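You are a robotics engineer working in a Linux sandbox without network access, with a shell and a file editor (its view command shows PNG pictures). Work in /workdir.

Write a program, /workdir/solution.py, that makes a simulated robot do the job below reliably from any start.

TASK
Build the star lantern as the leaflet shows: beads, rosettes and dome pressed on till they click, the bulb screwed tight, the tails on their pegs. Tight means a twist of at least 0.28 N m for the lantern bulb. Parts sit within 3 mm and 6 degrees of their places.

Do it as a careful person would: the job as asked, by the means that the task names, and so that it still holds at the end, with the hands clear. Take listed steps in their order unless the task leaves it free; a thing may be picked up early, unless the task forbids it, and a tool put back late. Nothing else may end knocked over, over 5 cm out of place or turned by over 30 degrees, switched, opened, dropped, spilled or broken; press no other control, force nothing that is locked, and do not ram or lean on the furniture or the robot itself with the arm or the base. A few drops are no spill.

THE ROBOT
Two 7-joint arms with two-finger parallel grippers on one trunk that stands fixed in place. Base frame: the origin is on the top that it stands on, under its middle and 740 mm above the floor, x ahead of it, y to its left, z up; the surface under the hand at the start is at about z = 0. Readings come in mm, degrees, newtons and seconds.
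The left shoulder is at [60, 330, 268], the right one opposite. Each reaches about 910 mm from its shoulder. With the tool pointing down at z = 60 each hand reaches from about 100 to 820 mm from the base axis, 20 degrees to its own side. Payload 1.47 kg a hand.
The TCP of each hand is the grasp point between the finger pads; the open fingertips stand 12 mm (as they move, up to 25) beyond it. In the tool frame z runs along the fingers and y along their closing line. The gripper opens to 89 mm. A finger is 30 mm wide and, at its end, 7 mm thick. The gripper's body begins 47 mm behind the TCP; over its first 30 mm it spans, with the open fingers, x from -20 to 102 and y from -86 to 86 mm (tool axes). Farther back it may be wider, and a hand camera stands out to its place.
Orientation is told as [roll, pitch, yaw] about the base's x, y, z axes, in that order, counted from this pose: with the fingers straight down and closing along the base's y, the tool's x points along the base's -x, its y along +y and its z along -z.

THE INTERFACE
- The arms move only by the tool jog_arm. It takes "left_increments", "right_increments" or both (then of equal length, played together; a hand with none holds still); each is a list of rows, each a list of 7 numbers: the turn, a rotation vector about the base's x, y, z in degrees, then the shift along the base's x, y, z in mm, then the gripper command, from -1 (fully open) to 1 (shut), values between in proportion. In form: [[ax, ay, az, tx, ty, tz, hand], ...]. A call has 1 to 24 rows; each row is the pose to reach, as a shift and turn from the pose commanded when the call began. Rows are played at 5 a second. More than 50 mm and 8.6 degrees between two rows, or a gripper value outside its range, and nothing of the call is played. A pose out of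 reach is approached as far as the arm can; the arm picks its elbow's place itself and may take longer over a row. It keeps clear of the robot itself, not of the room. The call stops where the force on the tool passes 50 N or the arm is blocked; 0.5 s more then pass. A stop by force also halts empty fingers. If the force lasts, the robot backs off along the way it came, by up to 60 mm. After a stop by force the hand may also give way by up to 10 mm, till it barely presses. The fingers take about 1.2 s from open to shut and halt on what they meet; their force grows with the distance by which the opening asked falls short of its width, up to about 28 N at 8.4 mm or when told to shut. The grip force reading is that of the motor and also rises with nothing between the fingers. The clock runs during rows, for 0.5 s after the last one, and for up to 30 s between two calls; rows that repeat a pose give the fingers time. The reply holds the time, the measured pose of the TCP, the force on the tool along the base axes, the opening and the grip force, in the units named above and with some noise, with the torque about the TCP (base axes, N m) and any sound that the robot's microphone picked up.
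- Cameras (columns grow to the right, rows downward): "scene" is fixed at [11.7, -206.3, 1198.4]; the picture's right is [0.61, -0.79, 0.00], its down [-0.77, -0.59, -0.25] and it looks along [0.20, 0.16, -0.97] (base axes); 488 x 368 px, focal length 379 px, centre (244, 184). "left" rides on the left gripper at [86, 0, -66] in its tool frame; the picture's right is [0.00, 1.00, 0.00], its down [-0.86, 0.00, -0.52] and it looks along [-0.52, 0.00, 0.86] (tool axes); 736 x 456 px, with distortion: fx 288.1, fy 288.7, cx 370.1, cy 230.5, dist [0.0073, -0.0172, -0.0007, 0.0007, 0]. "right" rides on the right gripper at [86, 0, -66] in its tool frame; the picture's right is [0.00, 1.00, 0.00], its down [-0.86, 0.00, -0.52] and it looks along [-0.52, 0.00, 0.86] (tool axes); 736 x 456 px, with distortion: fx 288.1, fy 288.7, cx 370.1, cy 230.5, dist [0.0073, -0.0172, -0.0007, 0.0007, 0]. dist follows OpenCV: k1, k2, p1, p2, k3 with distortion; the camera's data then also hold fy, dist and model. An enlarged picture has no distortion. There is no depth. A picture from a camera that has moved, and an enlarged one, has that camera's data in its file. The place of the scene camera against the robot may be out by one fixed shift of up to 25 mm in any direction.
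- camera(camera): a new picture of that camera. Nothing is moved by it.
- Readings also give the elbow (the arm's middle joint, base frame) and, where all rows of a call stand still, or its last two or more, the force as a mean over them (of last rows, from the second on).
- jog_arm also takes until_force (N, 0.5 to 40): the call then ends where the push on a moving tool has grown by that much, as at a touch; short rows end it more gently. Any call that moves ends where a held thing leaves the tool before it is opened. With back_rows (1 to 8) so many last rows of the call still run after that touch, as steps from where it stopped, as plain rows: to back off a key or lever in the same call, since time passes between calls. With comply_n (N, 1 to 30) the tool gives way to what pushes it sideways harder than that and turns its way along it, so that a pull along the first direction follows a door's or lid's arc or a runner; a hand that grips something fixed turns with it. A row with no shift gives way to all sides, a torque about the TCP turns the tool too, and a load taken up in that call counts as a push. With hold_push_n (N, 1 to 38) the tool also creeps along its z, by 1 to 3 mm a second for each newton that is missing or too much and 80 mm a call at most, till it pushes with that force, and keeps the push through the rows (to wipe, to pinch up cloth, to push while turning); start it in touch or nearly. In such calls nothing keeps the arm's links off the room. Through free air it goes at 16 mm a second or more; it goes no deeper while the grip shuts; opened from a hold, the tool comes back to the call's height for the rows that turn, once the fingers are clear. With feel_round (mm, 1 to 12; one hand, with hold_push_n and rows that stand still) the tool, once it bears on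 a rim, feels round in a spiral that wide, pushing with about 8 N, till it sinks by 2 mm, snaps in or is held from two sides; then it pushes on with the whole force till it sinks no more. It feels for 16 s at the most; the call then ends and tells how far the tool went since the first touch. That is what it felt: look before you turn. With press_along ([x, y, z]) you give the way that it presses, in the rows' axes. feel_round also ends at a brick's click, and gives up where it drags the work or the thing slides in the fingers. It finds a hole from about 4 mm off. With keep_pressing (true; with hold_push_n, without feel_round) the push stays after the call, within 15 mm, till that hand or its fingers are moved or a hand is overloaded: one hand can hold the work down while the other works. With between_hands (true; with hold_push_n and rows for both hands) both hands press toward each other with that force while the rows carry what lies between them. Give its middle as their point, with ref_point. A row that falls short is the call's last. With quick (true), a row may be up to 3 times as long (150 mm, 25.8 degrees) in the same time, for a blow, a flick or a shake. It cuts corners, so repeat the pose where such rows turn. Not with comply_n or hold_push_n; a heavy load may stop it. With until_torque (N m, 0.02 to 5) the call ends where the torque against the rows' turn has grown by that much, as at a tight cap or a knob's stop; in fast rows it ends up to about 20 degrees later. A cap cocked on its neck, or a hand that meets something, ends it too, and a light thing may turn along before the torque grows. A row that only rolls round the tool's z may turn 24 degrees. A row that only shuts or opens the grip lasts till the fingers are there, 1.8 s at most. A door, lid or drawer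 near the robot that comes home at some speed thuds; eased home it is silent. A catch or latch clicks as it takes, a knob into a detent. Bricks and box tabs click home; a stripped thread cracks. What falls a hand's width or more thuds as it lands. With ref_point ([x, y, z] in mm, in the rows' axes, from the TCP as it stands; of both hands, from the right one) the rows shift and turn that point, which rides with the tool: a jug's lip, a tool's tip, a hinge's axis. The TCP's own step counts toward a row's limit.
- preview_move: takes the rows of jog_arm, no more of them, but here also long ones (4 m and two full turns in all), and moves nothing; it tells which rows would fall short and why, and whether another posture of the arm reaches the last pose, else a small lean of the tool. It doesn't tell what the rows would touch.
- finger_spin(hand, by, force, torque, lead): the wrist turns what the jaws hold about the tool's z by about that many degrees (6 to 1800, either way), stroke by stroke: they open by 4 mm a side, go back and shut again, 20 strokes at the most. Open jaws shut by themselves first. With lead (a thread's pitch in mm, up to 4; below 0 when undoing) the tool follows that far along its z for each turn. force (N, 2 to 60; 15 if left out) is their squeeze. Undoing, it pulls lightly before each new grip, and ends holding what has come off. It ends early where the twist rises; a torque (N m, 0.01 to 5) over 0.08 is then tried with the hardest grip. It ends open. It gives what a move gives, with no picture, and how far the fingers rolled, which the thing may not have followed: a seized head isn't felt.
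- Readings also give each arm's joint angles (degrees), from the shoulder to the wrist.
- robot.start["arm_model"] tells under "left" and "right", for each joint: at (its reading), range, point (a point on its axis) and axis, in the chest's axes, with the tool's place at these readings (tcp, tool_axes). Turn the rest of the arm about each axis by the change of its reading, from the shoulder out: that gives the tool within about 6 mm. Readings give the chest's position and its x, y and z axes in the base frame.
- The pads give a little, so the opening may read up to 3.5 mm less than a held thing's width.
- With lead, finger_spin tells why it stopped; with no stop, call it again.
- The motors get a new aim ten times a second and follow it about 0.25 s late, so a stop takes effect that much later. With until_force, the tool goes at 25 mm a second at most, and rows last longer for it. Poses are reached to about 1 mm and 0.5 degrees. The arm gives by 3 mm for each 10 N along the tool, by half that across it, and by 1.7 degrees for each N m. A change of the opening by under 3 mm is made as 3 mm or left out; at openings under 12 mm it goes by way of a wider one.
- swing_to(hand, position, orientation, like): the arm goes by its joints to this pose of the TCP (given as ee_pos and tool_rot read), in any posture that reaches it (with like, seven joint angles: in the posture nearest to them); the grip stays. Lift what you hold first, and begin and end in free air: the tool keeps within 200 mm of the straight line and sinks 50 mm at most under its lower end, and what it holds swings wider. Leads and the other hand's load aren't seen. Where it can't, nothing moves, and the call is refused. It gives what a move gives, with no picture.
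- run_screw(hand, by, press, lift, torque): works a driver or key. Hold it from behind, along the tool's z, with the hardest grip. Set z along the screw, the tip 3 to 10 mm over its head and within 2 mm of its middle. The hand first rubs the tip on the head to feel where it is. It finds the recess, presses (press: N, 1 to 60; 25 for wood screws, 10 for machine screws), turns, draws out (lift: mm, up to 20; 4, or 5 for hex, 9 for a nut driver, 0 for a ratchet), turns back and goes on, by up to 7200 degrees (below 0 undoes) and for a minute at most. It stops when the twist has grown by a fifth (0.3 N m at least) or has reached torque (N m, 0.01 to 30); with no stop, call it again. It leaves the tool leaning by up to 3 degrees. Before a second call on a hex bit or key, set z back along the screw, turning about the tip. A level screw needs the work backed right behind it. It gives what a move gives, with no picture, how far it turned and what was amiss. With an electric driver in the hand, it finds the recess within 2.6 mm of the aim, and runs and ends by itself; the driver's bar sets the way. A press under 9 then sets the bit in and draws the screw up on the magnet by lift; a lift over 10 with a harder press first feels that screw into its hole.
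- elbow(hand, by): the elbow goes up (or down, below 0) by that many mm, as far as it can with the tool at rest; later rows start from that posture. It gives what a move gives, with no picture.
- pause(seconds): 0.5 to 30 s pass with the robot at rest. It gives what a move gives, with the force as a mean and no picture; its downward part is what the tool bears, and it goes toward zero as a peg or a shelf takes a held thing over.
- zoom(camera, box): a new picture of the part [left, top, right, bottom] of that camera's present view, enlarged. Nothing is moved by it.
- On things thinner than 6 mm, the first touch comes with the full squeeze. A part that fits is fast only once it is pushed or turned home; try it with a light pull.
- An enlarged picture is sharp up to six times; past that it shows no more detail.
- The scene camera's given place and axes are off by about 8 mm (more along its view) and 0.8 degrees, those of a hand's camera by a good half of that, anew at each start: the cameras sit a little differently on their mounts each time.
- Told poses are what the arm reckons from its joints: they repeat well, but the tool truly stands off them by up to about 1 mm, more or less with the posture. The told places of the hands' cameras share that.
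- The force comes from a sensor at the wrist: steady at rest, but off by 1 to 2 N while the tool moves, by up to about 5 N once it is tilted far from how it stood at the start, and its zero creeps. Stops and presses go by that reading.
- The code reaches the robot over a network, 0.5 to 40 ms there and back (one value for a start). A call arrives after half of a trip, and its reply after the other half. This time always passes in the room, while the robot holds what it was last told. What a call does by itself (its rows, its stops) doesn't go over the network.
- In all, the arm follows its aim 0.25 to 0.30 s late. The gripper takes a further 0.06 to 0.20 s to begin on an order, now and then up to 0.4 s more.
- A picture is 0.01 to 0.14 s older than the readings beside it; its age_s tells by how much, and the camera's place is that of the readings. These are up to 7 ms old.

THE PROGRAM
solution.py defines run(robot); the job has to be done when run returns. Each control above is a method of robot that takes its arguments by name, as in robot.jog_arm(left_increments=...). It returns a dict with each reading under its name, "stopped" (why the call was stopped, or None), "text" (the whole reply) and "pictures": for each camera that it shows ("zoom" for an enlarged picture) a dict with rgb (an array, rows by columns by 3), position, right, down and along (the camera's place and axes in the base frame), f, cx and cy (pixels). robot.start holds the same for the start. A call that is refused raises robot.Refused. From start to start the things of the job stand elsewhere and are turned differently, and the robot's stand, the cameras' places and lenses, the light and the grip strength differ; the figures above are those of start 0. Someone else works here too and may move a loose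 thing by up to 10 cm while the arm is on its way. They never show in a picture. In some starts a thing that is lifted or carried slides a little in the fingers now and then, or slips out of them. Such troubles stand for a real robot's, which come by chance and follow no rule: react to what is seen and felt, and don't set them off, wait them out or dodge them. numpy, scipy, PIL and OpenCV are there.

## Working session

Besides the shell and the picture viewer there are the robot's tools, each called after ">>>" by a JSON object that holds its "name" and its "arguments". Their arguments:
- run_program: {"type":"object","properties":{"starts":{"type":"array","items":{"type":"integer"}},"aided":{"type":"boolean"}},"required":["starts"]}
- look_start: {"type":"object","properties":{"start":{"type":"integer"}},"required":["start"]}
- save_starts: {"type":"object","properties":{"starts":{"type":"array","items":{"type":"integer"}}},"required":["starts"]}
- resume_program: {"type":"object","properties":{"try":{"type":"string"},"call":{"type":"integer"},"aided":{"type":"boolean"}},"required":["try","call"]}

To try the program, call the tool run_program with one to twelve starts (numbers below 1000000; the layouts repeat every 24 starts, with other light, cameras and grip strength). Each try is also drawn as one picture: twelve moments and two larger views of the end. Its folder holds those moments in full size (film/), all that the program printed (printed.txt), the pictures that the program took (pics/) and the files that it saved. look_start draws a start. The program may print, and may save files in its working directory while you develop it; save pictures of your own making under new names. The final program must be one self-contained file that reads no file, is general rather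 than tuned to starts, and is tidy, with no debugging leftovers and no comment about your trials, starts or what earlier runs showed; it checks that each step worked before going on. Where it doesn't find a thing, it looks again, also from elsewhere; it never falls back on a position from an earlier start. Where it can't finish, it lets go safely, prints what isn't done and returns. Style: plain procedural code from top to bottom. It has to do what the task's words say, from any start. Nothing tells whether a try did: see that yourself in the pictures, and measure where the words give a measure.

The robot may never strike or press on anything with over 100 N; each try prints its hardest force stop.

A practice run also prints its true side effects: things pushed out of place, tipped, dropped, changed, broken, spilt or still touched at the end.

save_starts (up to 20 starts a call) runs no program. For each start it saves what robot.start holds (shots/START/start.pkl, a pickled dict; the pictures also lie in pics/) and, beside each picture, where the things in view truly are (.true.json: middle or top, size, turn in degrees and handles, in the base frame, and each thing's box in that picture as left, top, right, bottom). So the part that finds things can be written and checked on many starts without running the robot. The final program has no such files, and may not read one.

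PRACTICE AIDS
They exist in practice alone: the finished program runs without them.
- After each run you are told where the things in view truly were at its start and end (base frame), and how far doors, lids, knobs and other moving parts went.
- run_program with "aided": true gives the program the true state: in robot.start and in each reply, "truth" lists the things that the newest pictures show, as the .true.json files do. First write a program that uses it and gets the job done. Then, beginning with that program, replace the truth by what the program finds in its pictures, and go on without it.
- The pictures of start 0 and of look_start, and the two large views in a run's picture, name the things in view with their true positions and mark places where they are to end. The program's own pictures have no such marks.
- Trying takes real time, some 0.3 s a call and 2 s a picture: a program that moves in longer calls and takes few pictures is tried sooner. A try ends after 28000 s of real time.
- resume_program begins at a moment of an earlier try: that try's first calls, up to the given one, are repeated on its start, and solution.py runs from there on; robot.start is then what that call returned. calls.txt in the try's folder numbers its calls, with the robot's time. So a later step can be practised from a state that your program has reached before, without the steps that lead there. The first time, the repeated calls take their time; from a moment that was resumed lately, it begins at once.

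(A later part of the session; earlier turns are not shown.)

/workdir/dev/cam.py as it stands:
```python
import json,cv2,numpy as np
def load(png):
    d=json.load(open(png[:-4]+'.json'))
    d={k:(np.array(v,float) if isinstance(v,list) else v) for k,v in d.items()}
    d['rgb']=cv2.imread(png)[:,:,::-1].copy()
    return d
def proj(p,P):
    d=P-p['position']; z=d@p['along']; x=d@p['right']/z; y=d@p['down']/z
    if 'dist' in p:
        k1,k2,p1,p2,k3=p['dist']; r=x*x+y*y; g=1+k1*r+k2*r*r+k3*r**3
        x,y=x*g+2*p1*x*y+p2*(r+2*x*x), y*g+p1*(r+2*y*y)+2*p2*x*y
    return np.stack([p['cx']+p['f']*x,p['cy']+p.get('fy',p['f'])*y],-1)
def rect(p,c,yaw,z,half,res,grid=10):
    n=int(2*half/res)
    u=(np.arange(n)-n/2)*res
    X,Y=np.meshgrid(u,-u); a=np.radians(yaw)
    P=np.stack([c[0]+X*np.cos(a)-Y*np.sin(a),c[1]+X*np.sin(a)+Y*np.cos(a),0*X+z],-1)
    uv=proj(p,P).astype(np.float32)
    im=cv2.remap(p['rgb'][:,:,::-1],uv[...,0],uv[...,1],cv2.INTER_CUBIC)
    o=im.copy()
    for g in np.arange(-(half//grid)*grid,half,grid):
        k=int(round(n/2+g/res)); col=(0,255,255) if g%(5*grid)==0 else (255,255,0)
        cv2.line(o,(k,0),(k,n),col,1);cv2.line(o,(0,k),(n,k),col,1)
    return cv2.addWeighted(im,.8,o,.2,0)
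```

```bash
cd /workdir && cat src/70_survey.py src/72_stray.py src/75_plan.py
```

```text
# ---------------------------------------------------------------- the survey

# The bearings of each sweep, counted outward, and the hand's distances, twists and pitches at each bearing.
SWEEPS = [((90, 45, 0, -45), [(340, 180, 0), (570, 180, 32)]),
          ((110, 68, 22, -22, -60), [(400, 105, 0), (400, 255, 0)])]


def look_around(job, sweep):
    """Pictures of the whole table from both hands; each sweep sees it from other places."""
    bearings, views = SWEEPS[sweep % len(SWEEPS)]
    pics = []
    for (hand, side), bearing in itertools.product(SIDES.items(), bearings):
        for out, twist, pitch in views:
            H = polar(hand, side * bearing, out, 330, twist) @ pose(pitch=pitch)
            if park(job, other(hand)) and go(job, hand, H):
                pics.append(photo(job, hand))
        views = views[::-1]
    return pics


def frame_white(job, pic, T):
    """The colour of the white frame in this picture, against what it is under even light."""
    uv = pixels(pic, apply(inv(camera_pose(job, pic)) @ T, FRAME_POINTS - 4.5 * FRAME_NORMALS))
    colour = np.median(sample(pic["rgb"], uv[sample(in_sight(job, pic), uv) > 0.9]), 0)
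    return colour / colour.mean() / [1.04, 1.02, 0.94]


def frame_sightings(job, pics):
    """The pictures that show the frame well, each with the frame's pose in it; together they tell where its tabs are."""
    fits = [(pic, *find_frame(job, pic)) for pic in pics]
    fits = [(pic, T) for pic, T, match in fits if match > 0.8]
    fits = [(pic, T @ pose(yaw=72 * round(heading((inv(T) @ fits[0][1])[:, 0]) / 72))) for pic, T in fits]
    turn = max(range(0, 360, 72), key=lambda turn: sum(
        fit_frame(job, pic, T @ pose(yaw=turn), [2, 2, 2, 0.3, 0.3, 1], 1)[1] for pic, T in fits))
    return [(pic, T @ pose(yaw=turn)) for pic, T in fits]


def calibrate(job, pics):
    """Finds from pictures of the frame where it lies and how each camera truly sits on its hand.

    Returns by how many mm the pictures still disagree.
    """
    fits = frame_sightings(job, pics)
    if {pic["hand"] for pic, _ in fits} != set(SIDES):
        return np.inf
    for hand in SIDES:
        job["white"][hand] = np.median([frame_white(job, pic, T) for pic, T in fits if pic["hand"] == hand], 0)
    sights = [(pic, inv(camera_pose(job, pic)) @ T) for pic, T in fits]

    def gaps(v):
        fix = {"left": from_vector(v[4:10]), "right": from_vector(v[10:])}
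        return np.array([to_vector(inv(pose(*v[:4])) @ pic["told"] @ fix[pic["hand"]] @ M) * [1, 1, 1, 3, 3, 3]
                         * (250 / norm(M[:3, 3])) ** 1.5 for pic, M in sights])

    start = np.r_[fits[0][1][:2, 3], 0, heading(fits[0][1][:, 0]), np.zeros(12)]
    stiffness = np.r_[0, 0, 0.3, 0, [0.08, 0.08, 0.08, 0.6, 0.6, 0.6] * 2]
    v = least_squares(lambda v: np.r_[gaps(v).ravel(), stiffness * v], start, loss="soft_l1", f_scale=0.5).x
    job["frame"] = job["home"] = pose(*v[:4])
    job["fix"] = {"left": from_vector(v[4:10]), "right": from_vector(v[10:])}
    log("calib", v, norm(gaps(v)[:, :3], axis=1))
    return norm(gaps(v)[:, :3], axis=1).max()


def survey(job):
    """Finds the frame, the cameras' true places, the parts and all else on the table. Returns whether it could."""
    for hand in SIDES:
        move(job, hand, [at_height(hand_pose(job, hand), 360)], 89)
    for hand in sorted(SIDES, key=lambda hand: -SIDES[hand] * hand_pose(job, hand)[1, 3]):
        swing(job, hand, polar(hand, 70 * SIDES[hand], 330, 330))
    pics = []
    for sweep in range(len(SWEEPS)):
        pics += look_around(job, sweep)
        job["frame"], match = max((find_frame(job, pic) for pic in pics), key=lambda fit: fit[1], default=(None, 0))
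        if match < 0.6:
            continue
        job["clutter"] = map_clutter(job, pics)
        for hand in reversed(SIDES):
            pics += pictures_of(job, job["frame"][:3, 3], 260 + 40 * sweep, 15, [hand])
        if calibrate(job, pics) < 4:
            pics = [prepared(pic, pic["hand"], pic["width"], job["white"][pic["hand"]]) for pic in pics]
            note_things(job, pics)
            if sum(thing["score"] > 0.6 for thing in job["loose"]) < sum(COUNTS.values()):
                pics, job["loose"] = pics + look_around(job, sweep + 1), []
                note_things(job, pics)
            job["clutter"] = map_clutter(job, pics)
            dump(job, "survey", pics=[slim(p) for p in pics])
            log("survey", [(t["kind"][:2], round(float(t["score"]), 1)) for t in job["loose"]])
            return True
    return False


# ---------------------------------------------------------------- things that have moved or fallen

def searches(job, place):
    """Sets of pictures that look for something: first round this place, then all over the table."""
    yield list(pictures_of(job, place * [1, 1, 0], 280, 20))
    for sweep in range(len(SWEEPS)):
        yield look_around(job, sweep)


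def search_frame(job):
    """Finds the frame again after it has been moved."""
    for pics in searches(job, job["frame"][:3, 3]):
        fits = frame_sightings(job, pics)
        if fits:
            _, nearest = min(fits, key=lambda fit: apart(fit[0]["told"], fit[1]))
            log("refound", to_vector(inv(job["frame"]) @ nearest))
            if apart(nearest, job["frame"]) > 12:
                job["home"] = nearest
            job["frame"], job["frame lost"] = at_height(level(nearest), 0), False
            return


def stray_places(job, pics, kind):
    """Places where the pictures agree on a small patch of this kind's colour and nothing is known to be."""
    cells, levels = GRID[::2, ::2], [z for z in (5, 10, 16, 23, 31, 42, 55) if z > height_of(kind) / 4]
    heights = height_maps(dict(job, clutter=job["clutter"] * (job["clutter"] > 45)))[1][::2, ::2]
    votes, places = np.zeros((*heights.shape, len(levels)), np.float32), []
    for pic in pics:
        vote = (colour_mask(pic, kind) - 0.45) * in_sight(job, pic, things_like(job, kind))
        for k, z in enumerate(levels):
            points = apply(inv(camera_pose(job, pic)), np.dstack([cells, 0 * heights + z]))
            votes[..., k] += sample(vote, pixels(pic, points)) * (z > heights + 1)
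    patch = cv2.blur(votes.clip(0), (3, 3)).max(2)
    patch -= cv2.blur(patch, (31, 31)) + norm(cells - job["last seen"][:2], axis=2) / 5000
    while patch.max() > 0.3 and len(places) < 3:
        at = np.unravel_index(patch.argmax(), patch.shape)
        places.append(np.r_[cells[at], np.average(levels, weights=votes[at].clip(0) + 0.001)])
        patch[norm(cells - cells[at], axis=2) < radius_of(kind) + 25] = 0
    return places


def things_like(job, kind):
    return [thing for thing in job["loose"] + seated_things(job, job["frame"]) if thing["kind"] == kind]


def crossing(job, pics, masks):
    """The point nearest to the rays through the middles of these patches of pixels."""
    weights, total = np.diag([0, 0, 0.001]), np.array([0, 0, 0.01])
    for pic, mask in zip(pics, masks):
        eye = camera_pose(job, pic)[:3, 3]
        ray = point_at(job, pic, middle_of(mask), 0) - eye
        across = np.eye(3) - np.outer(ray, ray) / (ray @ ray)
        weights, total = weights + across, total + across @ eye
    return np.linalg.solve(weights, total)


def patch_at(job, pic, kind, place):
    """The picture at half its size, with the patch of this kind's colour at the place and the pixels that count."""
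    seen = in_sight(job, pic, things_like(job, kind)) > 0
    count, labels = cv2.connectedComponents(np.uint8(~bridged(~colour_mask(pic, kind), 4) & seen))
    near = shadow(pic, [lathe((9, -9), (9, 9))], inv(camera_pose(job, pic)) @ pose(*place))
    patch = binary_fill_holes(labels == 1 + np.bincount(labels[near], minlength=count + 1)[1:].argmax())[::2, ::2]
    return dict(pic, shape=patch.shape, patch=patch, seen=seen[::2, ::2], f=pic["f"] / 2, fy=pic["f"] / 2,
                cx=pic["cx"] / 2 + 0.25, cy=pic["cy"] / 2 + 0.25)


def fit_any_way(job, pics, kind, place):
    """The pose of a part at this place, whichever way up it lies, and how well it covers its colour in the pictures."""
    views = [view for view in (patch_at(job, pic, kind, place) for pic in pics) if view["patch"].sum() > 50]
    middle = (corners_of(kind).max(0) + corners_of(kind).min(0)) / 2

    def covers(T):
        return [shadow(view, BODIES[kind], inv(camera_pose(job, view)) @ T) & view["seen"] for view in views]

    def overlap(T):
        return np.mean([np.count_nonzero(cover & view["patch"]) / np.count_nonzero(cover | view["patch"])
                        for cover, view in zip(covers(T), views)])

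    def centred(T):
        shown = covers(T)
        return pose(*aim - crossing(job, views, shown)) @ T if all(map(np.any, shown)) else T

    def score(T):
        lowest = apply(T, corners_of(kind))[:, 2].min()
        return overlap(T) - 0.01 * max(-lowest, lowest - ground, 0.5)

    def refined(T):
        for step in (2, 2, 2, 1, 1, 1, 0.5, 0.5):
            for change in np.diag([1, 1, 1, 4, 4, 4]) * step:
                about = pose(*apply(T, middle))
                T = max((about @ from_vector(s * change) @ inv(about) @ T for s in (0, 1, -1)), key=score)
        return T

    if not views:
        return pose(*place), 0.0
    aim = crossing(job, views, [view["patch"] for view in views])
    ground = height_maps(dict(job, clutter=0 * job["clutter"]))[0][footprint(aim + lathe((radius_of(kind) + 5, 0)))].max(initial=0)
    slants = [(pitch, 0) for pitch in range(0, 181, 30)] if kind in ROUND else [(0, 0), (25, 0), (-25, 0), (0, 40),
                                                                                (0, -40), (0, 180)]
    tried = [max((centred(pose(*aim, yaw, *slant) @ pose(*-middle)) for yaw in range(0, 360, 15)), key=overlap)
             for slant in slants]
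    T = max(map(refined, tried), key=score)
    flat = at_height(level(T @ pose(*middle)) @ pose(*-middle), 0)
    log("anyway", kind, T[:3, 3], tilt(T), overlap(T), overlap(flat), len(views))
    upright = overlap(flat) > score(T) - 0.03 or (tilt(T) < (8 if ground else 40) and apply(T, middle)[2] < middle[2] + 4)
    return (flat if upright else T), overlap(T)


def search_part(job, kind):
    """Looks for a part of this kind that has gone missing, and finds out how it lies."""
    reach = norm(np.ptp(corners_of(kind), axis=0)) / 2
    for pics in searches(job, job["last seen"]):
        for place in stray_places(job, pics, kind):
            near = [close_up(job, pic, place + lathe((reach, 0))) for pic in pictures_of(job, place, 210)]
            dump(job, "stray%d" % job["robot"].n, pics=[slim(p) for p in near], kind=kind, place=place)
            T, overlap = fit_any_way(job, near, kind, place)
            if overlap > 0.62:
                job["loose"].append({"kind": kind, "pose": T, "score": 3.0})
                return
        dump(job, "search%d" % job["robot"].n, pics=[slim(p) for p in pics[:3]], kind=kind)


# ---------------------------------------------------------------- choosing grips

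LEANS = np.array([0, 7, -7, 14, -14, 21, -21, 28, -28, 35, -35, 44])      # about the fingers' closing line
ROLLS = (0, 12, -12)        # about a long part's axis; such a grip is only good for moving the part to a better spot


def grip_pose(kind, turn, lean):
    """The hand's pose in the frame of the part that it holds."""
    along, height, width = GRIPS[kind]
    slant = np.sin(np.radians(lean))
    return (pose(along, 0, height + 13 * abs(slant), turn) @ pose(np.clip(-9 * slant, -6, 6), pitch=lean)
            @ pose(z=finger_length(width)))


def turns_of(kind):
    return range(0, 360, 15 if kind in ROUND else 180)


def seat_turns(kind):
    """The turns of the hand on a seat; with a bead the fingers have to pass on either side of the point's rib."""
    return (0, 180) if kind == "bead" else turns_of(kind)


def stance_cost(job, maps, hand, H, points, headroom):
    """What it costs to have the hand at H and to come down there from that much higher; infinite if it can't."""
    margin = min(reach_margin(hand, H), reach_margin(hand, raised(H, headroom)))
    if margin <= 0:
        return np.inf
    failures = sum(barred_hand == hand and apart(H, B) < 15 and norm(to_vector(inv(H) @ B)[3:] * [3, 3, 1]) < 25
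                   for barred_hand, B in job["barred"])
    points, (bend, twist) = apply(H, points), arm_joints(hand, H)[5:]
    return (crowding(maps, points) + 6 * max(0, -foot_gap(points)) + 20 / (margin + 5) + (tilt(H) / 10) ** 2
            + max(0, 8 - bend) + abs(twist) / 200 + 30 * failures)


def rolled(kind, roll):
    """What a roll of the hand about a part's long axis does to a grip."""
    _, height, width = GRIPS[kind]
    return pose(z=height + abs(np.radians(roll)) * (width / 2 + 6), roll=roll) @ pose(z=-height)


def grip_costs(job, maps, kind, T, turns):
    """What it costs to hold a part that is at T, by hand, lean and turn."""
    points = hand_points(jaw_width(kind, T))
    grips = [[T @ grip_pose(kind, turn, lean) for turn in turns] for lean in LEANS]
    return np.array([[[stance_cost(job, maps, hand, H, points, 70) for H in row] for row in grips] for hand in SIDES])


def best_grip(kind, taking, leaving):
    """The cheapest way to take a part so that it can be left elsewhere: its cost, the hand and the grip."""
    total = taking + (leaving.min(2, keepdims=True) if kind in ROUND else leaving)
    hand, lean, turn = np.unravel_index(total.argmin(), total.shape)
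    return total.min(), list(SIDES)[hand], grip_pose(kind, turns_of(kind)[turn], LEANS[lean])


def free_spots(maps, kind, near):
    """Places on the table with room for a part and the fingers round it, the nearest first."""
    room = cv2.distanceTransform(np.uint8(maps[0] == 0), cv2.DIST_L2, 5) * CELL
    spots = GRID[::4, ::4][room[::4, ::4] > min(radius_of(kind) + 30, 75)]
    chosen = []
    for spot in spots[norm(spots - near[:2, 3], axis=1).argsort()]:
        if all(norm(spot - earlier) > 70 for earlier in chosen):
            chosen.append(spot)
    return chosen


def seating_costs(job, maps, kind, S):
    """What it costs to press a part on at S, by hand, lean and turn."""
    upright = np.where(abs(LEANS) > (0 if kind == "bulb" else 15), np.inf, (LEANS / 6) ** 2)
    return upright[:, None] + grip_costs(job, maps, kind, S, seat_turns(kind))


def plan(job, kind):
    """The next move of a part of this kind: straight to a seat or, where no hand does that well, to a better spot."""
    maps, takings, options = height_maps(job), [], []
    seats = {seat: job["frame"] @ SEATS[kind][seat] for seat in open_seats(job, kind)}
    seatings = {seat: seating_costs(job, maps, kind, S) for seat, S in seats.items()}
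    for thing in loose_things(job, kind):
        others = height_maps(job, thing)
        for roll in [0] if kind in ROUND else ROLLS:
            taking = grip_costs(job, others, kind, thing["pose"] @ rolled(kind, roll), turns_of(kind)) + 4 * abs(roll)
            takings.append((taking, thing, roll))
            for seat in [] if roll else seats:
                blocked = kind == "tail" and clearance(others[1], apply(seats[seat], TAIL_UNDERSIDE[70:])) < 0
                options.append((*best_grip(kind, taking + 150 * blocked, seatings[seat]), thing, roll, seat, None))
    detour = 8
    floor = min(taking[0].min() for taking in takings) + min(map(np.min, seatings.values())) + detour
    for spot in free_spots(maps, kind, job["frame"])[:16]:
        if min(option[0] for option in options) <= floor + 6:
            break
        for yaw in [0] if kind in ROUND else range(0, 360, 20):
            T = pose(*spot, 0, yaw) @ pose(-corners_of(kind)[:, 0].mean())
            there = grip_costs(job, maps, kind, T, turns_of(kind))
            onward = detour + min(best_grip(kind, there, seating)[0] for seating in seatings.values())
            options += [(*best_grip(kind, taking + onward, there), thing, roll, None, T)
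                        for taking, thing, roll in takings]
    best = min(options, key=lambda option: option[0])
    return dict(zip(("cost", "hand", "grip", "thing", "roll", "seat", "spot"), best))


def best_spot(job, hand, kind, grip, rest):
    """Where on the table this hand can best put down a part that it holds by this grip, tilted like the pose `rest`."""
    maps, points, corners = height_maps(job), hand_points(GRIPS[kind][2] + 12), apply(rest, corners_of(kind))
    rest = pose(*-corners[:, :2].mean(0), -corners[:, 2].min()) @ rest
    spots = [pose(*spot, 0, yaw) @ rest for spot in free_spots(maps, kind, job["frame"])[:30] for yaw in range(0, 360, 15)]
    return min(spots, key=lambda T: stance_cost(job, maps, hand, T @ grip, points, 70) + apart(T, job["frame"]) / 100)


def fallen_grips(kind, T):
    """Poses of the hand on a fallen part, each with how the part would be tilted when put down, and what that costs."""
    for turn, lean in itertools.product(range(0, 360, 5 if kind in ROUND else 180), range(-174, 181, 6)):
        H, left_over = T @ grip_pose(kind, turn, lean), lean - np.clip(lean, -30, 60)
        if tilt(H) < 62 and abs(H[2, 1]) < 0.6:
            askew = 0.4 * abs(left_over) + 50 * (abs(left_over) > (0 if kind == "bulb" else 30))
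            yield H, pose(pitch=-left_over) @ pose(yaw=-turn), askew + 30 * abs(H[2, 1])
    for turn, lean in itertools.product(turns_of(kind), (0, 35, -35)) if kind in ("bead", "dome") else ():
        middle = height_of(kind) / 2        # nearly a ball, it can be fetched by any side
        yield raised(pose(*apply(T, [0, 0, middle]), turn), -middle) @ grip_pose(kind, 0, lean), T, 90


def plan_righting(job, thing):
    """The move that takes a part from wherever it has fallen and puts it down as nearly upright as the hand can."""
    kind, T, maps = thing["kind"], thing["pose"], height_maps(job, thing)
    points, lifts = hand_points(jaw_width(kind, T)), [lift for lift in (0, 3, 6, 9) if lift < height_of(kind) / 2 - 2]
    options = [(stance_cost(job, maps, hand, raised(H, lift), points, 70) + cost + lift ** 2 / 2, hand, raised(H, lift), rest)
               for H, rest, cost in fallen_grips(kind, T) for hand in SIDES for lift in lifts]
    cost, hand, H, rest = min(options, key=lambda option: option[0], default=(np.inf, "left", T, T))
    return {"cost": cost, "hand": hand, "grip": inv(T) @ H, "thing": thing, "roll": 0, "seat": None,
            "spot": best_spot(job, hand, kind, inv(T) @ H, rest)}


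def best_stance(job, hand, goal, turns=range(0, 360, 5)):
    """The best pose of the hand that has the held part at the goal; with a round part it may take any of these turns."""
    load, maps, points = job["load"][0], height_maps(job), hand_points(opening(job, hand) + 12)
    H, about = goal @ inv(load["held"]), pose(*goal[:3, 3])
    present = heading(H[:, 1]) - heading(goal[:, 1])
    stances = [about @ pose(yaw=turn - present) @ inv(about) @ H for turn in turns] if load["kind"] in ROUND else [H]
    return min(stances, key=lambda H: stance_cost(job, maps, hand, H, points, 60))
```

```bash
cd /workdir && cat src/80_work.py src/85_bulb.py src/87_slide.py src/90_run.py dev/dbg.py
```

```text
# ---------------------------------------------------------------- handling parts

def holding(job, hand, kind):
    return abs(opening(job, hand) - GRIPS[kind][2]) < 4.5


def pick(job, hand, thing, grip, roll):
    """Goes over a loose part, looks where exactly it lies and takes it. Returns whether the hand holds it."""
    kind, jaws = thing["kind"], jaw_width(thing["kind"], thing["pose"])
    held, grip = inv(grip) @ pose(z=-rolled(kind, roll)[2, 3]), rolled(kind, roll) @ grip
    points = np.vstack([hand_points(jaws), hand_points(GRIPS[kind][2])])
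    if not (park(job, other(hand)) and go(job, hand, raised(doorstep(thing["pose"] @ grip, points), 70), jaws)):
        return False
    pic = photo(job, hand)
    T, match = fit_resting(job, pic, kind, thing["pose"], 16)
    colour = colour_share(job, pic, kind, T)
    log("check", kind, to_vector(inv(thing["pose"]) @ T), match, colour)
    room = crowding(height_maps(job, thing), apply(thing["pose"] @ grip, points))
    job["loose"] = [known for known in job["loose"] if known is not thing]
    job["last seen"] = thing["pose"][:3, 3]
    if match + colour < 1.15 or min(match, colour) < 0.25:
        return False
    thing, H = dict(thing, pose=T, held=held), T @ grip
    note_things(job, [pic], [thing])
    job["loose"].append(thing)
    if crowding(height_maps(job, thing), apply(H, points)) > room + 90:
        return False
    door, clear = doorstep(H, points), apply(T, corners_of(kind))[:, 2].max() + 10 - apply(H, points)[:, 2].min()
    move(job, hand, [raised(door, min(clear, 65))])
    if apart(door, H):
        move(job, hand, [door], until_force=6)
    if move(job, hand, [H], until_force=6) and not is_at(job, hand, H):
        move(job, hand, [H], until_force=6)
    if is_at(job, hand, H):
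        set_fingers(job, hand, 0)
    if is_at(job, hand, H) and holding(job, hand, kind):
        job["load"] = [thing]
    else:
        set_fingers(job, hand, jaws)
        job["barred"].append((hand, H))
    job["loose"].pop()
    if apart(door, H):
        move(job, hand, [raised(door, 2), raised(door, 50)], step=8)
    elif not job["load"]:
        rise(job, hand, 70)
    return bool(job["load"])


def carry(job, hand, H):
    """Carries the held part to this pose of the hand. Returns whether it got there, still held."""
    for _ in range(3):
        if travel(job, hand, H) and holding(job, hand, job["load"][0]["kind"]):
            return True
        set_fingers(job, hand, 0)
        if not holding(job, hand, job["load"][0]["kind"]):
            return False
        if travel(job, hand, aloft(hand, hand_pose(job, hand))):
            swing(job, hand, aloft(hand, H))
    job["barred"].append((hand, H))
    return False


def measure_load(job, hand, pic):
    """Finds how the part sits in the fingers, where it may have slid."""
    load, H = job["load"][0], hand_pose(job, hand)
    kind, guess = load["kind"], H @ load["held"]
    pic, leeway = close_up(job, pic, apply(guess, corners_of(kind))), [2, 1.5, 1.3, 0.5, 2, 0.01 if kind in ROUND else 1]
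    load["pose"], best = guess, 0.4
    for reach in ([1.5, 1.5, 0, 0, 0, 0], [8, 0, 5, 0, 8, 0], [12, 0, 10, 0, 24, 0]):
        T, match = fit_part(job, pic, kind, guess, reach, np.maximum(leeway, np.array(reach) / 5), H)
        if match > best + 0.05:
            load["pose"], best = T, match
        if best > 0.8:
            break
    log("held", kind, H[:3, :3].T @ (load["pose"] - guess)[:3, 3], "tilt", tilt(load["pose"]), best)
    load["held"] = inv(H) @ (load["pose"] if tilt(load["pose"]) > 2 else level(load["pose"]))


def measure_frame(job, pic):
    """The frame's pose as this picture has it, or None if the frame isn't about where it was."""
    for turn in (0, 4, -4, 8, -8, 12, -12):
        frame, match = fit_frame(job, pic, job["frame"] @ pose(yaw=turn), [4, 4, 1, 0.2, 0.2, 2], 5 + abs(turn) / 4)
        log("frame", to_vector(inv(job["frame"]) @ frame), match)
        if match > 0.7:
            job["frame"], job["frame lost"] = at_height(level(frame), 0), False
            return frame
    job["frame lost"] = True
    return None


def release(job, hand):
    """Opens the fingers and draws them up and away."""
    load = job["load"].pop()
    job["last seen"] = (hand_pose(job, hand) @ load["held"])[:3, 3]
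    if opening(job, hand) > 6:
        set_fingers(job, hand, opening(job, hand) + 12)
    rise(job, hand, 60)


def set_down(job, hand, spot):
    """Puts the held part on the table at this pose, or else where the hand is, and lets go of it."""
    load = job["load"][0]
    kind, upright = load["kind"], tilt(spot) < 1
    if holding(job, hand, kind) and carry(job, hand, raised(best_stance(job, hand, spot), 15)):
        measure_load(job, hand, photo(job, hand))
        load["pose"] = at_height(level(load["pose"]) if upright else load["pose"], spot[2, 3])
        move(job, hand, [raised(load["pose"] @ inv(load["held"]), 10)], step=6)
    if holding(job, hand, kind):
        lowest = apply(hand_pose(job, hand) @ load["held"], corners_of(kind))[:, 2].min()
        move(job, hand, [raised(hand_pose(job, hand), -lowest - 4)], step=3, until_force=4)
    release(job, hand)


def line_up(job, hand, seat):
    """Brings the held part exactly over its seat. Returns the hand's pose for the seated part, or None."""
    load = job["load"][0]
    kind, S = load["kind"], SEATS[load["kind"]][seat]
    above = ENTRIES[kind] - S[2, 3] + 10
    H = best_stance(job, hand, job["frame"] @ S, seat_turns(kind))
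    if not carry(job, hand, raised(H, above)):
        return None
    for _ in range(4):
        pic, load["pose"] = photo(job, hand), hand_pose(job, hand) @ load["held"]
        frame = measure_frame(job, pic)
        if frame is None or not holding(job, hand, kind):
            return None
        measure_load(job, hand, pic)
        turned = load["pose"] if kind in ROUND else frame @ S
        H = pose(*(frame @ S)[:3, 3], heading(turned[:, 0])) @ inv(load["held"])
        change = to_vector(inv(raised(H, above)) @ hand_pose(job, hand))
        if norm(change) < 5:
            return H
        move(job, hand, [raised(H, above)])
    return None


def lower_onto(job, hand, H):
    """Lowers the held part over its peg, dabbing round for the peg if need be. Returns whether it went on."""
    kind = job["load"][0]["kind"]
    clear = ENTRIES[kind] - SEATS[kind][0][2, 3] + 3
    for aside in [np.zeros(3), *1.2 * circle([0, 180, 60, 240, 120, 300]), *2.3 * circle([0, 180])]:
        aim = pose(*level(H)[:3, :3] @ aside) @ H
        for way, force in (([raised(aim, clear)] * 3, 4), ([], 8)):
            move(job, hand, [*way, raised(aim, -3)], step=2, until_force=force)
            log("touch", (hand_pose(job, hand) - H)[:3, 3])
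            if hand_pose(job, hand)[2, 3] < H[2, 3] + RESTS[kind] or not holding(job, hand, kind):
                return holding(job, hand, kind)
    return False


def press(job, hand, force):
    """Presses straight down, aiming a little toward the shoulder since the loaded arm gives way outward."""
    here = hand_pose(job, hand)
    goal = pose(*-0.1 * force * circle(arm_state(hand, here)[0])) @ raised(here, -0.45 * force - 2)
    move(job, hand, [goal], step=1.2, until_force=force)


def press_home(job, kind, seat):
    """Presses on a part's top with the shut fingers. Returns whether it clicked."""
    clicks, maps = job["clicks"], height_maps(job)
    top = job["frame"] @ SEATS[kind][seat] @ pose(z=height_of(kind) + 12)
    stances = [(hand, top @ pose(yaw=turn, pitch=lean) @ pose(z=finger_length(0)))
               for hand in SIDES for turn in turns_of(kind) for lean in LEANS[:5]]
    hand, H = min(stances, key=lambda stance: stance_cost(job, maps, *stance, hand_points(0), 30) + tilt(stance[1]))
    if park(job, other(hand)) and go(job, hand, raised(H, 10), 0):
        set_fingers(job, hand, 0)
        move(job, hand, [raised(H, -14)], step=3, until_force=4)
        if hand_pose(job, hand)[2, 3] < H[2, 3] - 2:
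            press(job, hand, 34)
        rise(job, hand, 60)
    return job["clicks"] > clicks


def sits_right(job, pic, kind, seat):
    """Whether the picture shows a part on this seat."""
    frame = measure_frame(job, pic)
    if frame is None:
        return False
    S = raised(frame @ SEATS[kind][seat], RESTS[kind] / 2 - 1)
    T, match = fit_resting(job, pic, kind, S, 4)
    miss = to_vector(inv(S) @ T)
    log("sits", kind, seat, miss, match, colour_share(job, pic, kind, T))
    return match > 0.4 and colour_share(job, pic, kind, T) > 0.5 and norm(miss[:3]) < 2.8 and norm(miss[3:]) < 6


def fit_on(job, hand, seat):
    """Puts the held part on this seat, presses it if it is to click, and lets go. Returns whether it got there."""
    kind, clicks = job["load"][0]["kind"], job["clicks"]
    for _ in range(3):
        H = line_up(job, hand, seat) if holding(job, hand, kind) else None
        if H is None:
            return False
        if lower_onto(job, hand, H) or job["clicks"] > clicks:
            break
        rise(job, hand, H[2, 3] + ENTRIES[kind] - SEATS[kind][seat][2, 3] + 10 - hand_pose(job, hand)[2, 3])
    else:
        job["barred"].append((hand, H))
        return False
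    if kind in CLICKING and job["clicks"] == clicks:
        press(job, hand, 24)
        log("pressed", (hand_pose(job, hand) - H)[:3, 3])
    if kind == "bulb":      # after its first turn it stands in the socket by itself
        command(job, "finger_spin", hand=hand, by=400, force=15, torque=0.07, lead=3)
    release(job, hand)
    job["seated"].append((kind, seat))
    right = sits_right(job, photo(job, hand), kind, seat)
    if job["clicks"] > clicks if kind in CLICKING else right and kind != "bulb":
        job["done"].append((kind, seat))
    return True


# ---------------------------------------------------------------- the bulb's thread

def hold_frame(job, hand):
    """Pins the frame's rim to the table with shut fingers, leaning away from the other hand at the hub."""
    maps, hub = height_maps(job), job["frame"][:3, 3]

    def cost(H):
        own, others = (abs(wrap(heading(H[:3, 3] - hub) - heading(SHOULDERS[h] - hub))) for h in (hand, other(hand)))
        return stance_cost(job, maps, hand, H, hand_points(0), 60) + own / 20 + max(0, 120 - others) / 5

    H = min((job["frame"] @ pose(yaw=angle) @ pose(132, 0, 16) @ pose(pitch=30) @ pose(0, 0, finger_length(0), turn)
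             for angle in range(0, 360, 36) for turn in (90, -90)), key=cost)
    log("hold", cost(H))
    if not go(job, hand, raised(H, 25), 0) or not move(job, hand, [raised(H, -14)], step=4, until_force=4):
        return False
    move(job, hand, [hand_pose(job, hand)] * 6, hold_push_n=18, press_along=[0, 0, -1], keep_pressing=True)
    return job["read"][hand + "_wrist_force"][2] > 8


def bulb_gap(job, hand):
    """How far the bulb stands over its seat."""
    pic = photo(job, hand)
    frame = measure_frame(job, pic)
    S = (job["frame"] if frame is None else frame) @ SEATS["bulb"][0]
    pic = close_up(job, pic, apply(S, corners_of("bulb")))
    T, match = fit_part(job, pic, "bulb", raised(S, 3), [0, 0, 6, 0, 0, 0], [0.3, 0.3, 9, 0.3, 0.3, 0.01])
    log("gap", T[2, 3] - S[2, 3], match)
    return T[2, 3] - S[2, 3]


def tighten_bulb(job):
    """Screws the bulb tight with one hand while the other holds the frame. Returns whether it is tight."""
    maps, points = height_maps(job), hand_points(40)
    stances = [(hand, raised(job["frame"] @ SEATS["bulb"][0] @ grip_pose("bulb", turn, 0), 4))
               for hand in SIDES for turn in turns_of("bulb")]
    hand, H = min(stances, key=lambda stance: stance_cost(job, maps, stance[0], raised(stance[1], 40), points, 20)
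                  + arm_state(*stance)[1] / 200)
    tight = False
    if park(job, other(hand)) and go(job, hand, raised(H, 50), 42) and hold_frame(job, other(hand)):
        frame = measure_frame(job, photo(job, hand))
        for attempt in range(0 if frame is None else 2):
            H[:2, 3] = job["frame"][:2, 3]
            if move(job, hand, [raised(H, 35), H], until_force=8):
                break
            if attempt:     # it went tight too early, so it is cocked: back it out and start again
                command(job, "finger_spin", hand=hand, by=-300, force=28, lead=-3)
            command(job, "finger_spin", hand=hand, by=1100, force=28, torque=0.36, lead=3)
            tight = "rose to the torque" in job["read"]["text"]
            set_fingers(job, hand, 42)
            move(job, hand, [raised(H, 50)])
            if not tight or bulb_gap(job, hand) < 2.5:
                break
        move(job, hand, [raised(H, 50)])
    rise(job, other(hand), 30)
    park(job, other(hand))
    return tight


# ---------------------------------------------------------------- room for the tails

def best_shift(job):
    """The small shift of the lantern that leaves the best room for its tails, or None if it is fine where it is."""
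    maps = height_maps(job, "lantern")
    tailless = height_maps(dict(job, loose=[]), "lantern")

    def cost(shift):
        frame = shift @ job["frame"]
        seats = [frame @ S for S in SEATS["tail"]]
        return (crowding(maps, apply(raised(frame, -5), FRAME_POINTS)) + norm(shift[:2, 3]) / 5
                + sum(3 * crowding(tailless, apply(raised(S, -5), TAIL_UNDERSIDE)) for S in seats)
                + sum(min(seating_costs(job, tailless, "tail", S).min(), 500) for S in seats))

    if cost(pose()) < 20:
        return None
    shifts = [pose(x, y) for x, y in itertools.product(range(-40, 41, 8), repeat=2)]
    best = min((shift for shift in shifts if apart(shift @ job["frame"], job["home"]) < 41), key=cost, default=pose())
    log("shift", best[:2, 3], cost(pose()), cost(best))
    return best if cost(best) < cost(pose()) - 15 else None


def make_room(job):
    """Slides the lantern over the table by its dome if its tails need room. Returns whether it set about that."""
    shift = best_shift(job)
    if shift is None or job["slides"] > 2:
        return False
    job["slides"] += 1
    maps, dome = height_maps(job, "lantern"), job["frame"] @ SEATS["dome"][0]
    _, hand, grip = best_grip("dome", *(seating_costs(job, maps, "dome", T) for T in (dome, shift @ dome)))
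    there = park(job, other(hand)) and go(job, hand, raised(dome @ grip, 55), 70)
    if there and measure_frame(job, photo(job, hand)) is not None:
        H = job["frame"] @ SEATS["dome"][0] @ grip
        if not move(job, hand, [raised(H, 45), H], until_force=8):
            set_fingers(job, hand, GRIPS["dome"][2] - 5)
            move(job, hand, [shift @ H], step=4, until_force=12)
            job["frame"] = pose(*(hand_pose(job, hand) - H)[:2, 3]) @ job["frame"]
            set_fingers(job, hand, 70)
        rise(job, hand, 60)
        measure_frame(job, photo(job, hand))
    return True


# ---------------------------------------------------------------- the job

def secure(job, kind, seat):
    """Looks again at a part that has been put on: makes it fast if it sits right, else counts it as missing."""
    job["last seen"] = (job["frame"] @ SEATS[kind][seat])[:3, 3]
    if not any(sits_right(job, pic, kind, seat) for pic in pictures_of(job, job["last seen"], 220, 15)):
        if not job["frame lost"]:
            job["seated"].remove((kind, seat))
    elif kind in CLICKING:
        if not (press_home(job, kind, seat) or press_home(job, kind, seat)):
            print(f"No click was heard from a {kind}, though it sits in its place and was pressed.")
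        job["done"].append((kind, seat))
    elif kind != "bulb" or tighten_bulb(job):
        job["done"].append((kind, seat))


def move_part(job, kind):
    """Moves one loose part of this kind on: to a seat if it can, else to a spot where it lies better."""
    fallen = [thing for thing in loose_things(job, kind)
              if tilt(thing["pose"]) > 1 or thing["pose"][2, 3] > 1 or apart(thing["pose"], job["frame"]) < 140]
    step = plan_righting(job, fallen[0]) if fallen else plan(job, kind)
    if step["cost"] > 60: dump(job, "plan%d" % job["robot"].n)
    if step["cost"] > 500:
        log("NOPLAN", kind)
        job["loose"] = [thing for thing in job["loose"] if thing is not step["thing"]]
        job["last seen"] = step["thing"]["pose"][:3, 3]
        return
    hand = step["hand"]
    log("PLAN", kind, step["cost"], hand, step["thing"]["pose"][:2, 3], "lean", tilt(step["grip"]), step["roll"], "seat", step["seat"], None if step["spot"] is None else step["spot"][:2, 3])
    if not pick(job, hand, step["thing"], step["grip"], step["roll"]):
        return
    load = job["load"][0]
    if step["seat"] is None:
        set_down(job, hand, step["spot"])
        if not fallen and apart(load["pose"], step["spot"]) < 20:
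            job["loose"].append(load)
    elif not fit_on(job, hand, step["seat"]):
        set_down(job, hand, best_spot(job, hand, kind, inv(load["held"]), pose()))


def fit_all(job, kind):
    """Fits all parts of one kind. Returns whether they are in their places and fast."""
    fruitless = 0
    for _ in range(12 + 6 * COUNTS[kind]):
        unsure = [seat for seat in range(COUNTS[kind]) if (kind, seat) in set(job["seated"]) - set(job["done"])]
        wanted, known = len(open_seats(job, kind)), len(loose_things(job, kind))
        if not (unsure or wanted) or fruitless > 2:
            break
        if job["frame lost"]:
            search_frame(job)
            fruitless += job["frame lost"]
        elif unsure:
            secure(job, kind, unsure[0])
        elif known < wanted and not (known and fruitless):
            search_part(job, kind)
            fruitless += len(loose_things(job, kind)) == known
        elif not (kind == "tail" and make_room(job)):
            move_part(job, kind)
    return all((kind, seat) in job["done"] for seat in range(COUNTS[kind]))


def new_job(robot):
    return {"robot": robot, "read": robot.start, "clicks": 0, "slides": 0, "frame": None, "frame lost": False, "loose": [],
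            "load": [], "seated": [], "done": [], "barred": [], "last seen": np.array([300.0, 0, 0]),
            "clutter": np.zeros(GRID.shape[:2], np.float32), "grip": dict.fromkeys(SIDES, -1.0),
            "fix": dict.fromkeys(SIDES, np.eye(4)), "white": dict.fromkeys(SIDES, 1.0)}


def run(robot):
    job = new_job(Spy(robot))
    job["robot"].job = job
    try:
        if survey(job):
            for kind in COUNTS:
                if not fit_all(job, kind):
                    break
                dump(job, "after_" + kind, call=job["robot"].n)
        else:
            print("The lantern's frame wasn't found.")
    except robot.Refused as refusal:
        print("The robot refused a move:", refusal)
    for hand in SIDES:
        if job["load"] and job["grip"][hand] == 1:
            set_down(job, hand, at_height(level(job["load"][0]["pose"]), 0))
    for hand in SIDES:
        park(job, hand)
    left = [f"{count} x {kind}" for kind in COUNTS
            if (count := sum((kind, seat) not in job["done"] for seat in range(COUNTS[kind])))]
    print("Not fitted: " + ", ".join(left) if left else "The lantern is built.")


import pickle as _pk, time as _tm
np.set_printoptions(precision=2,suppress=True,linewidth=200)
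_L=[]
def log(*a):
    if not _L: _L.append(open('log.txt','w'))
    print(*[round(float(x),2) if isinstance(x,(float,np.floating)) else x for x in a],file=_L[0],flush=True)
def slim(pic): return {k:v for k,v in pic.items() if k not in('light','hue','sat','val','masks','fingers')}
def dump(job,name,**more): _pk.dump(dict({k:v for k,v in job.items() if k not in('robot','read')},**more),open(name+'.pkl','wb'))
class Spy:
    def __init__(s,robot): s.r=robot; s.start=robot.start; s.Refused=robot.Refused; s.n=0
    def __getattr__(s,name):
        def f(**kw):
            s.n+=1
            try: r=getattr(s.r,name)(**kw)
            except s.Refused as e:
                log('   #',s.n,name,'REFUSED',e); raise
            if name in('camera','zoom'):
                log('   #',s.n,name)
                if 'truth' in r and name=='camera': _pk.dump((s.n,[{k:v for k,v in t.items() if k not in('box','handles')} for t in r['truth']]),open('truths.pkl','ab'))
                return r
            h=kw.get('hand') or ('left' if 'left_increments' in kw else 'right')
            if h+'_ee_pos' not in r: log('   #',s.n,name,r['text'][:150]); return r
            extra=[l.split('; the commanded pose')[0] for l in r['text'].split('\n') if l and 'joints allow' not in l and not l.startswith(('left_','right_','time_s','chest','head pan'))]
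            log('   #',s.n,'t%.0f'%r['time_s'],name[:6],h[0],{k:v for k,v in kw.items() if 'incr' not in k and k not in('hand','like','position','orientation')} or '',r[h+'_ee_pos'],r[h+'_tool_rot'],'F',r[h+'_wrist_force'],'Tz',r[h+'_wrist_torque'][2],'w',r[h+'_width'],r[h+'_finger_force'],'J',np.int32(r[h+'_joint angles'])[[0,1,2,4]],' | '.join(extra).replace('the force on the tool changed by as much as was asked','FORCE').split("; the commanded pose")[0].replace(' (right hand)','').replace(' (left hand)','')[:400])
            return r
        return f
_run=run
def run(robot):
    import traceback
    try: _run(robot)
    except Exception: log('CRASH',traceback.format_exc()); print('CRASH')
```

```bash
cd /workdir && ls runs | tail -30 && ls runs/027_start77 && cat dev/sub.py && cat dev/drop.py && cat dev/rep.py && cat sl.sh && cat dev/lib.py
```

```text
022_start18
022_start19
022_start2
022_start23
022_start3
022_start5
022_start8
022_start9
023_start1
023_start19
023_start2
023_start8
023_start9
024_start1
025_start1
026_start73
026_start91
027_start72
027_start74
027_start75
027_start77
027_start80
027_start81
027_start88
027_start89
028_start77
029_start77
030_start77
031_start77
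032_start77
after_bead.pkl
after_collar.pkl
after_point.pkl
calls.txt
film
film.png
log.txt
pics
plan277.pkl
plan426.pkl
plan443.pkl
plan460.pkl
plan481.pkl
plan499.pkl
plan516.pkl
plan537.pkl
plan555.pkl
plan576.pkl
plan594.pkl
plan615.pkl
plan633.pkl
plan654.pkl
plan674.pkl
plan695.pkl
plan713.pkl
plan734.pkl
plan752.pkl
plan773.pkl
printed.txt
solution.py
stray116.pkl
stray169.pkl
stray443.pkl
stray460.pkl
stray481.pkl
stray499.pkl
stray516.pkl
stray537.pkl
stray555.pkl
stray576.pkl
stray594.pkl
stray615.pkl
stray633.pkl
stray654.pkl
stray674.pkl
stray695.pkl
stray713.pkl
stray734.pkl
stray752.pkl
stray773.pkl
survey.pkl
def sub(f,a,b,n=1):
    f=f if '/' in f else __import__('glob').glob('/workdir/src/'+f+'*')[0]
    s=open(f).read(); assert a in s,(f,a); assert n!=1 or s.count(a)==1,(f,a,s.count(a)); open(f,'w').write(s.replace(a,b))
def func(f,name,text):
    """replace a top-level function"""
    import re
    f=__import__('glob').glob('/workdir/src/'+f+'*')[0]; s=open(f).read()
    a=s.index('def '+name+'('); b=s.index('\n\n\n',a)+3
    open(f,'w').write(s[:a]+(text.strip('\n')+'\n\n\n' if text else '')+s[b:])
# fault injection: let go of parts in mid-carry (practice of the recovery only)
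import random as _rnd
DROP_P=dict(point=.35,bead=.6,collar=.5,rosette=.45,bulb=.9,dome=.9,tail=.6)
_Spy=Spy
class Spy(_Spy):
    def jog_arm(s,**kw):
        f=_Spy.__getattr__(s,'jog_arm'); job=s.__dict__.get('job'); key=next(k for k in kw if 'incr' in k); rows=kw[key]
        if job and job['load'] and len(kw)==1 and len(rows)>8:
            ld=job['load'][0]; tag=(ld['kind'],len(job['seated'])); seen=s.__dict__.setdefault('seen',{})
            if tag not in seen: seen[tag]=_rnd.randint(2,38) if _rnd.random()<DROP_P[ld['kind']] else 10**6
            k=seen[tag]; seen[tag]-=len(rows)
            if len(rows)<24 and k<1000: k=min(k,len(rows)-4)
            if k<len(rows):
                seen[tag]=10**6; k=min(max(k,0),len(rows)-3); g=1-2*(GRIPS[ld['kind']][2]+14)/89
                log('DROP',ld['kind']); f(**{key:rows[:k]+[r[:6]+[g] for r in rows[k:k+3]]})
                r=f(**{key:[[0,0,0,0,0,25,g],[0,0,0,0,0,50,g],[0,0,0,0,0,50,g],[0,0,0,0,0,50,1],[0,0,0,0,0,50,1]]}); r['stopped']='the held thing left the tool'; return r
        return f(**kw)
#!/usr/bin/env python3
# compact report of runs
import sys,re,numpy as np
def nums(s): return [float(x) for x in re.findall(r'-?\d+\.?\d*(?:e-?\d+)?',s)]
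full='-v' in sys.argv
for r in [a for a in sys.argv[1:] if a!='-v']:
    L=open(r+'/log.txt').read().replace('\n ',' ').replace('   #','\n   #').split('\n'); out=[]; n=0
    for l in L:
        w=l.split()
        if not w: continue
        if w[0]=='#':
            n=int(w[1])
            if 'REFUSED' in l: out.append('REFUSED@%d'%n)
            if 'out of reach' in l: out.append('SHORT@%d'%n)
            if 'heard' in l: out.append('<'+re.search('heard: ([^|]*)',l).group(1).strip()+'>')
            if 'stopped' in l and 'FORCE' not in l and 'it sank' not in l and 'rose to the torque' not in l: out.append('STOP@%d(%s)'%(n,l.split('stopped')[1].split(':',1)[1][:60]))
            if 'fingers rolled' in l: out.append('spin%.0f'%nums(l.split('fingers rolled')[1])[0])
        elif w[0]=='PLAN': out.append('|@%d %s%s c%.0f%s'%(n,w[1][:2],w[3][0].upper(),float(w[2]),'*' if 'seat None' in l else ''))
        elif w[0]=='calib': out.append('calib%.1f'%max(nums(l)[16:]))
        elif w[0]=='survey': v=nums(l); out.append('found%d min%.1f'%(len(v),min(v)))
        elif w[0]=='check':
            v=nums(l)
            if full or v[6]<.65 or v[7]<.62 or np.hypot(*v[:2])>6: out.append('chk(%.0f m%.2f c%.2f)'%(np.hypot(*v[:2]),v[6],v[7]))
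        elif w[0]=='held':
            v=nums(l)
            if full or v[4]<.6 or v[3]>2.5 or np.linalg.norm(v[:3])>2.5: out.append('held@%d(%.1f %.1f %.1f t%.0f m%.2f)'%(n,*v[:5]))
        elif w[0]=='frame':
            v=nums(l)
            if v[6]<.78 or np.hypot(*v[:2])>3.5 or abs(v[5])>2: out.append('frm@%d(%.1f %.1f m%.2f)'%(n,np.hypot(*v[:2]),v[5],v[6]))
        elif w[0] in('touch','felt','pressed'):
            if full or w[0]=='felt' or (w[0]=='touch' and nums(l)[2]>3.5 and ' bu' not in [o for o in out if o[0]=='|'][-1]): out.append('%s%.1f'%(w[0][0].upper() if w[0]=='felt' else w[0][0],nums(l)[2]))
        elif w[0]=='sits':
            v=nums(l)[1:]
            if full or np.hypot(*v[:2])>1.9 or v[6]<.6 or v[7]<.62: out.append('sit(%.1f m%.2f c%.2f)'%(np.hypot(*v[:2]),v[6],v[7]))
        elif w[0]=='DROP': out.append('DROP')
        elif w[0]=='anyway': v=nums(l); out.append('any@%d(z%.0f t%.0f %.2f/%.2f%s)'%(n,v[2],v[3],v[4],v[5],'' if v[6]==3 else ' v%d'%v[6]))
        elif w[0]=='hold': pass
        else: out.append('['+l[:70]+']')
    s=' '.join(out)
    if not full:
        s=re.sub(r'\|@\d+ (po|co|ta)[LR] c\d\d? (?=\|)','.',s+' |'); s=re.sub(r'\|@\d+ (be|ro|do)[LR] c\d\d? <snap> (?=[|.])','+',s)
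    print(r[5:],s.replace('0.','.').replace(' the held thing left the tool','SLIP'))
#!/bin/sh
# short log
grep -v 'camera$\|zoom$' $1/log.txt | sed 's/   # //; s/jog_ar //; s/J \[[^]]*\]//; s/\] \[[^]]*\] F/] F/; s/, / /g; s/  */ /g'
import glob,pickle,sys,json
sys.path.insert(0,'/workdir/dev')
exec(compile(''.join(open(f).read() for f in sorted(glob.glob('/workdir/src/*.py'))),'SRC','exec'))
from mont import mont
from cam import load
np.set_printoptions(precision=2,suppress=True,linewidth=170)
def draw(job,pic,kind,T,im=None,col=(0,255,0)):
    if im is None: im=(255*(pic['rgb'][:,:,::-1]/255)**.8).astype(np.uint8).copy()
    M=inv(camera_pose(job,pic))@T
    P=FRAME_POINTS if kind=='frame' else np.vstack([outline(pic,kind,M)[0]]+[r*circle(np.arange(0,360,20))+[x,0,z] for x,z,r in HOLES.get(kind,[])])
    for u,v in np.clip(pixels(pic,apply(M,P)),-100,2000): cv2.circle(im,(int(round(u)),int(round(v))),1,col,-1)
    return im
KN={'lantern frame':'frame','red star point':'point','blue collar':'collar','pink lantern tail':'tail','yellow bead':'bead','green rosette':'rosette'}
def truth_list(t):
    out={}
    for x in t:
        k=KN.get(x['name'],'bulb' if 'bulb' in x['name'] else 'dome' if 'dome' in x['name'] else x['name'])
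        T=pose(*x['centre'][:2],0,x['yaw'])@{'frame':pose(0,2.5),'point':pose(-4.3),'tail':pose(-38)}.get(k,np.eye(4))
        out[(k,*x['centre'])]={'kind':k,'pose':T}
    return list(out.values())
def survey_data(s):
    d=glob.glob(f'/workdir/runs/00[78]_start{s}')[0]
    fs=[f for f in sorted(glob.glob(d+'/pics/*.png')) if 'scene' not in f][:10]
    return [prepared(load(f),'left' if 'left' in f else 'right',89) for f in fs],truth_list(pickle.load(open(d+'/truth.pkl','rb')))
def log(*a): pass
def truths(run):
    f=open(run+'/truths.pkl','rb'); out=[]
    try:
        while 1: out.append(pickle.load(f))
    except EOFError: return out
def load_job(f):
    job=pickle.load(open(f,'rb')); return job,[prepared(p,p['hand'],p['width'],job['white'][p['hand']]) for p in job.pop('pics',[])]
def draw_map(job,centre,half=300,hands=(),scale=2):
    h=height_maps(job)[0]
    im=cv2.applyColorMap(np.uint8(255*np.sqrt((h/350).clip(0,1))),cv2.COLORMAP_JET); im[h==0]=0
    im=cv2.resize(im,None,fx=scale,fy=scale,interpolation=cv2.INTER_NEAREST)
    for P in hands:
        for p in P:
            if p[2]<120: cv2.circle(im,tuple(np.int32((p[1::-1]-CORNER[::-1])/CELL*scale+scale/2)),1,(255,255,255),-1)
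    im=np.pad(im,((400,400),(400,400),(0,0))); i,j=np.int32((np.array(centre[:2])-CORNER)/CELL*scale)+400; n=int(half/CELL*scale)
    return im[i-n:i+n,j-n:j+n][::-1,::-1].copy()
def rectified(job,pic,centre,half=300,n=480,z=5):
    x,y=np.meshgrid(np.linspace(half,-half,n),np.linspace(half,-half,n),indexing='ij'); P=np.stack([x+centre[0],y+centre[1],0*x+z],-1)
    return np.uint8(255*(sample(pic['rgb'],pixels(pic,apply(inv(camera_pose(job,pic)),P)))[...,::-1]/255)**.7).copy()
import re
def run_calls(run):
    """call number -> (hand, H, width) of the latest reading of each hand, and the text lines following"""
    out={}; last={}; n=0
    for l in open(run+'/log.txt'):
        m=re.match(r' +# (\d+) t\d+ \S+ (l|r) .*?\[([-\d., ]+)\] \[([-\d., ]+)\] F .* w ([-\d.]+)',l)
        if m:
            p,r=eval(m.group(3)),eval(m.group(4)); last=dict(last); last[{'l':'left','r':'right'}[m.group(2)]]=(pose(*p,*r[::-1]),float(m.group(5)))
        m=re.match(r' +# (\d+)',l)
        if m: n=int(m.group(1)); out[n]=dict(last,lines=[])
        elif n: out[n]['lines'].append(l.strip())
    return out
def run_job(run):
    job=pickle.load(open(run+'/survey.pkl','rb')); job.pop('pics'); job['calls']=run_calls(run); job['run']=run; return job
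def run_pic(job,n):
    fs=sorted((f for f in glob.glob(job['run']+'/pics/*.png') if '/000_' not in f),key=lambda f:int(f.split('/')[-1].split('_')[0]))
    ns=[int(l.split()[1]) for l in open(job['run']+'/log.txt') if re.match(r' +# \d+ (camera|zoom)$',l.rstrip())]
    k=ns.index(n); f=fs[k]; g=f if 'zoom' not in f else fs[k-1]
    hand='left' if 'left' in g else 'right'; H,w=job['calls'][n][hand]
    return prepared(load(f),hand,w,job['white'][hand]),H
```

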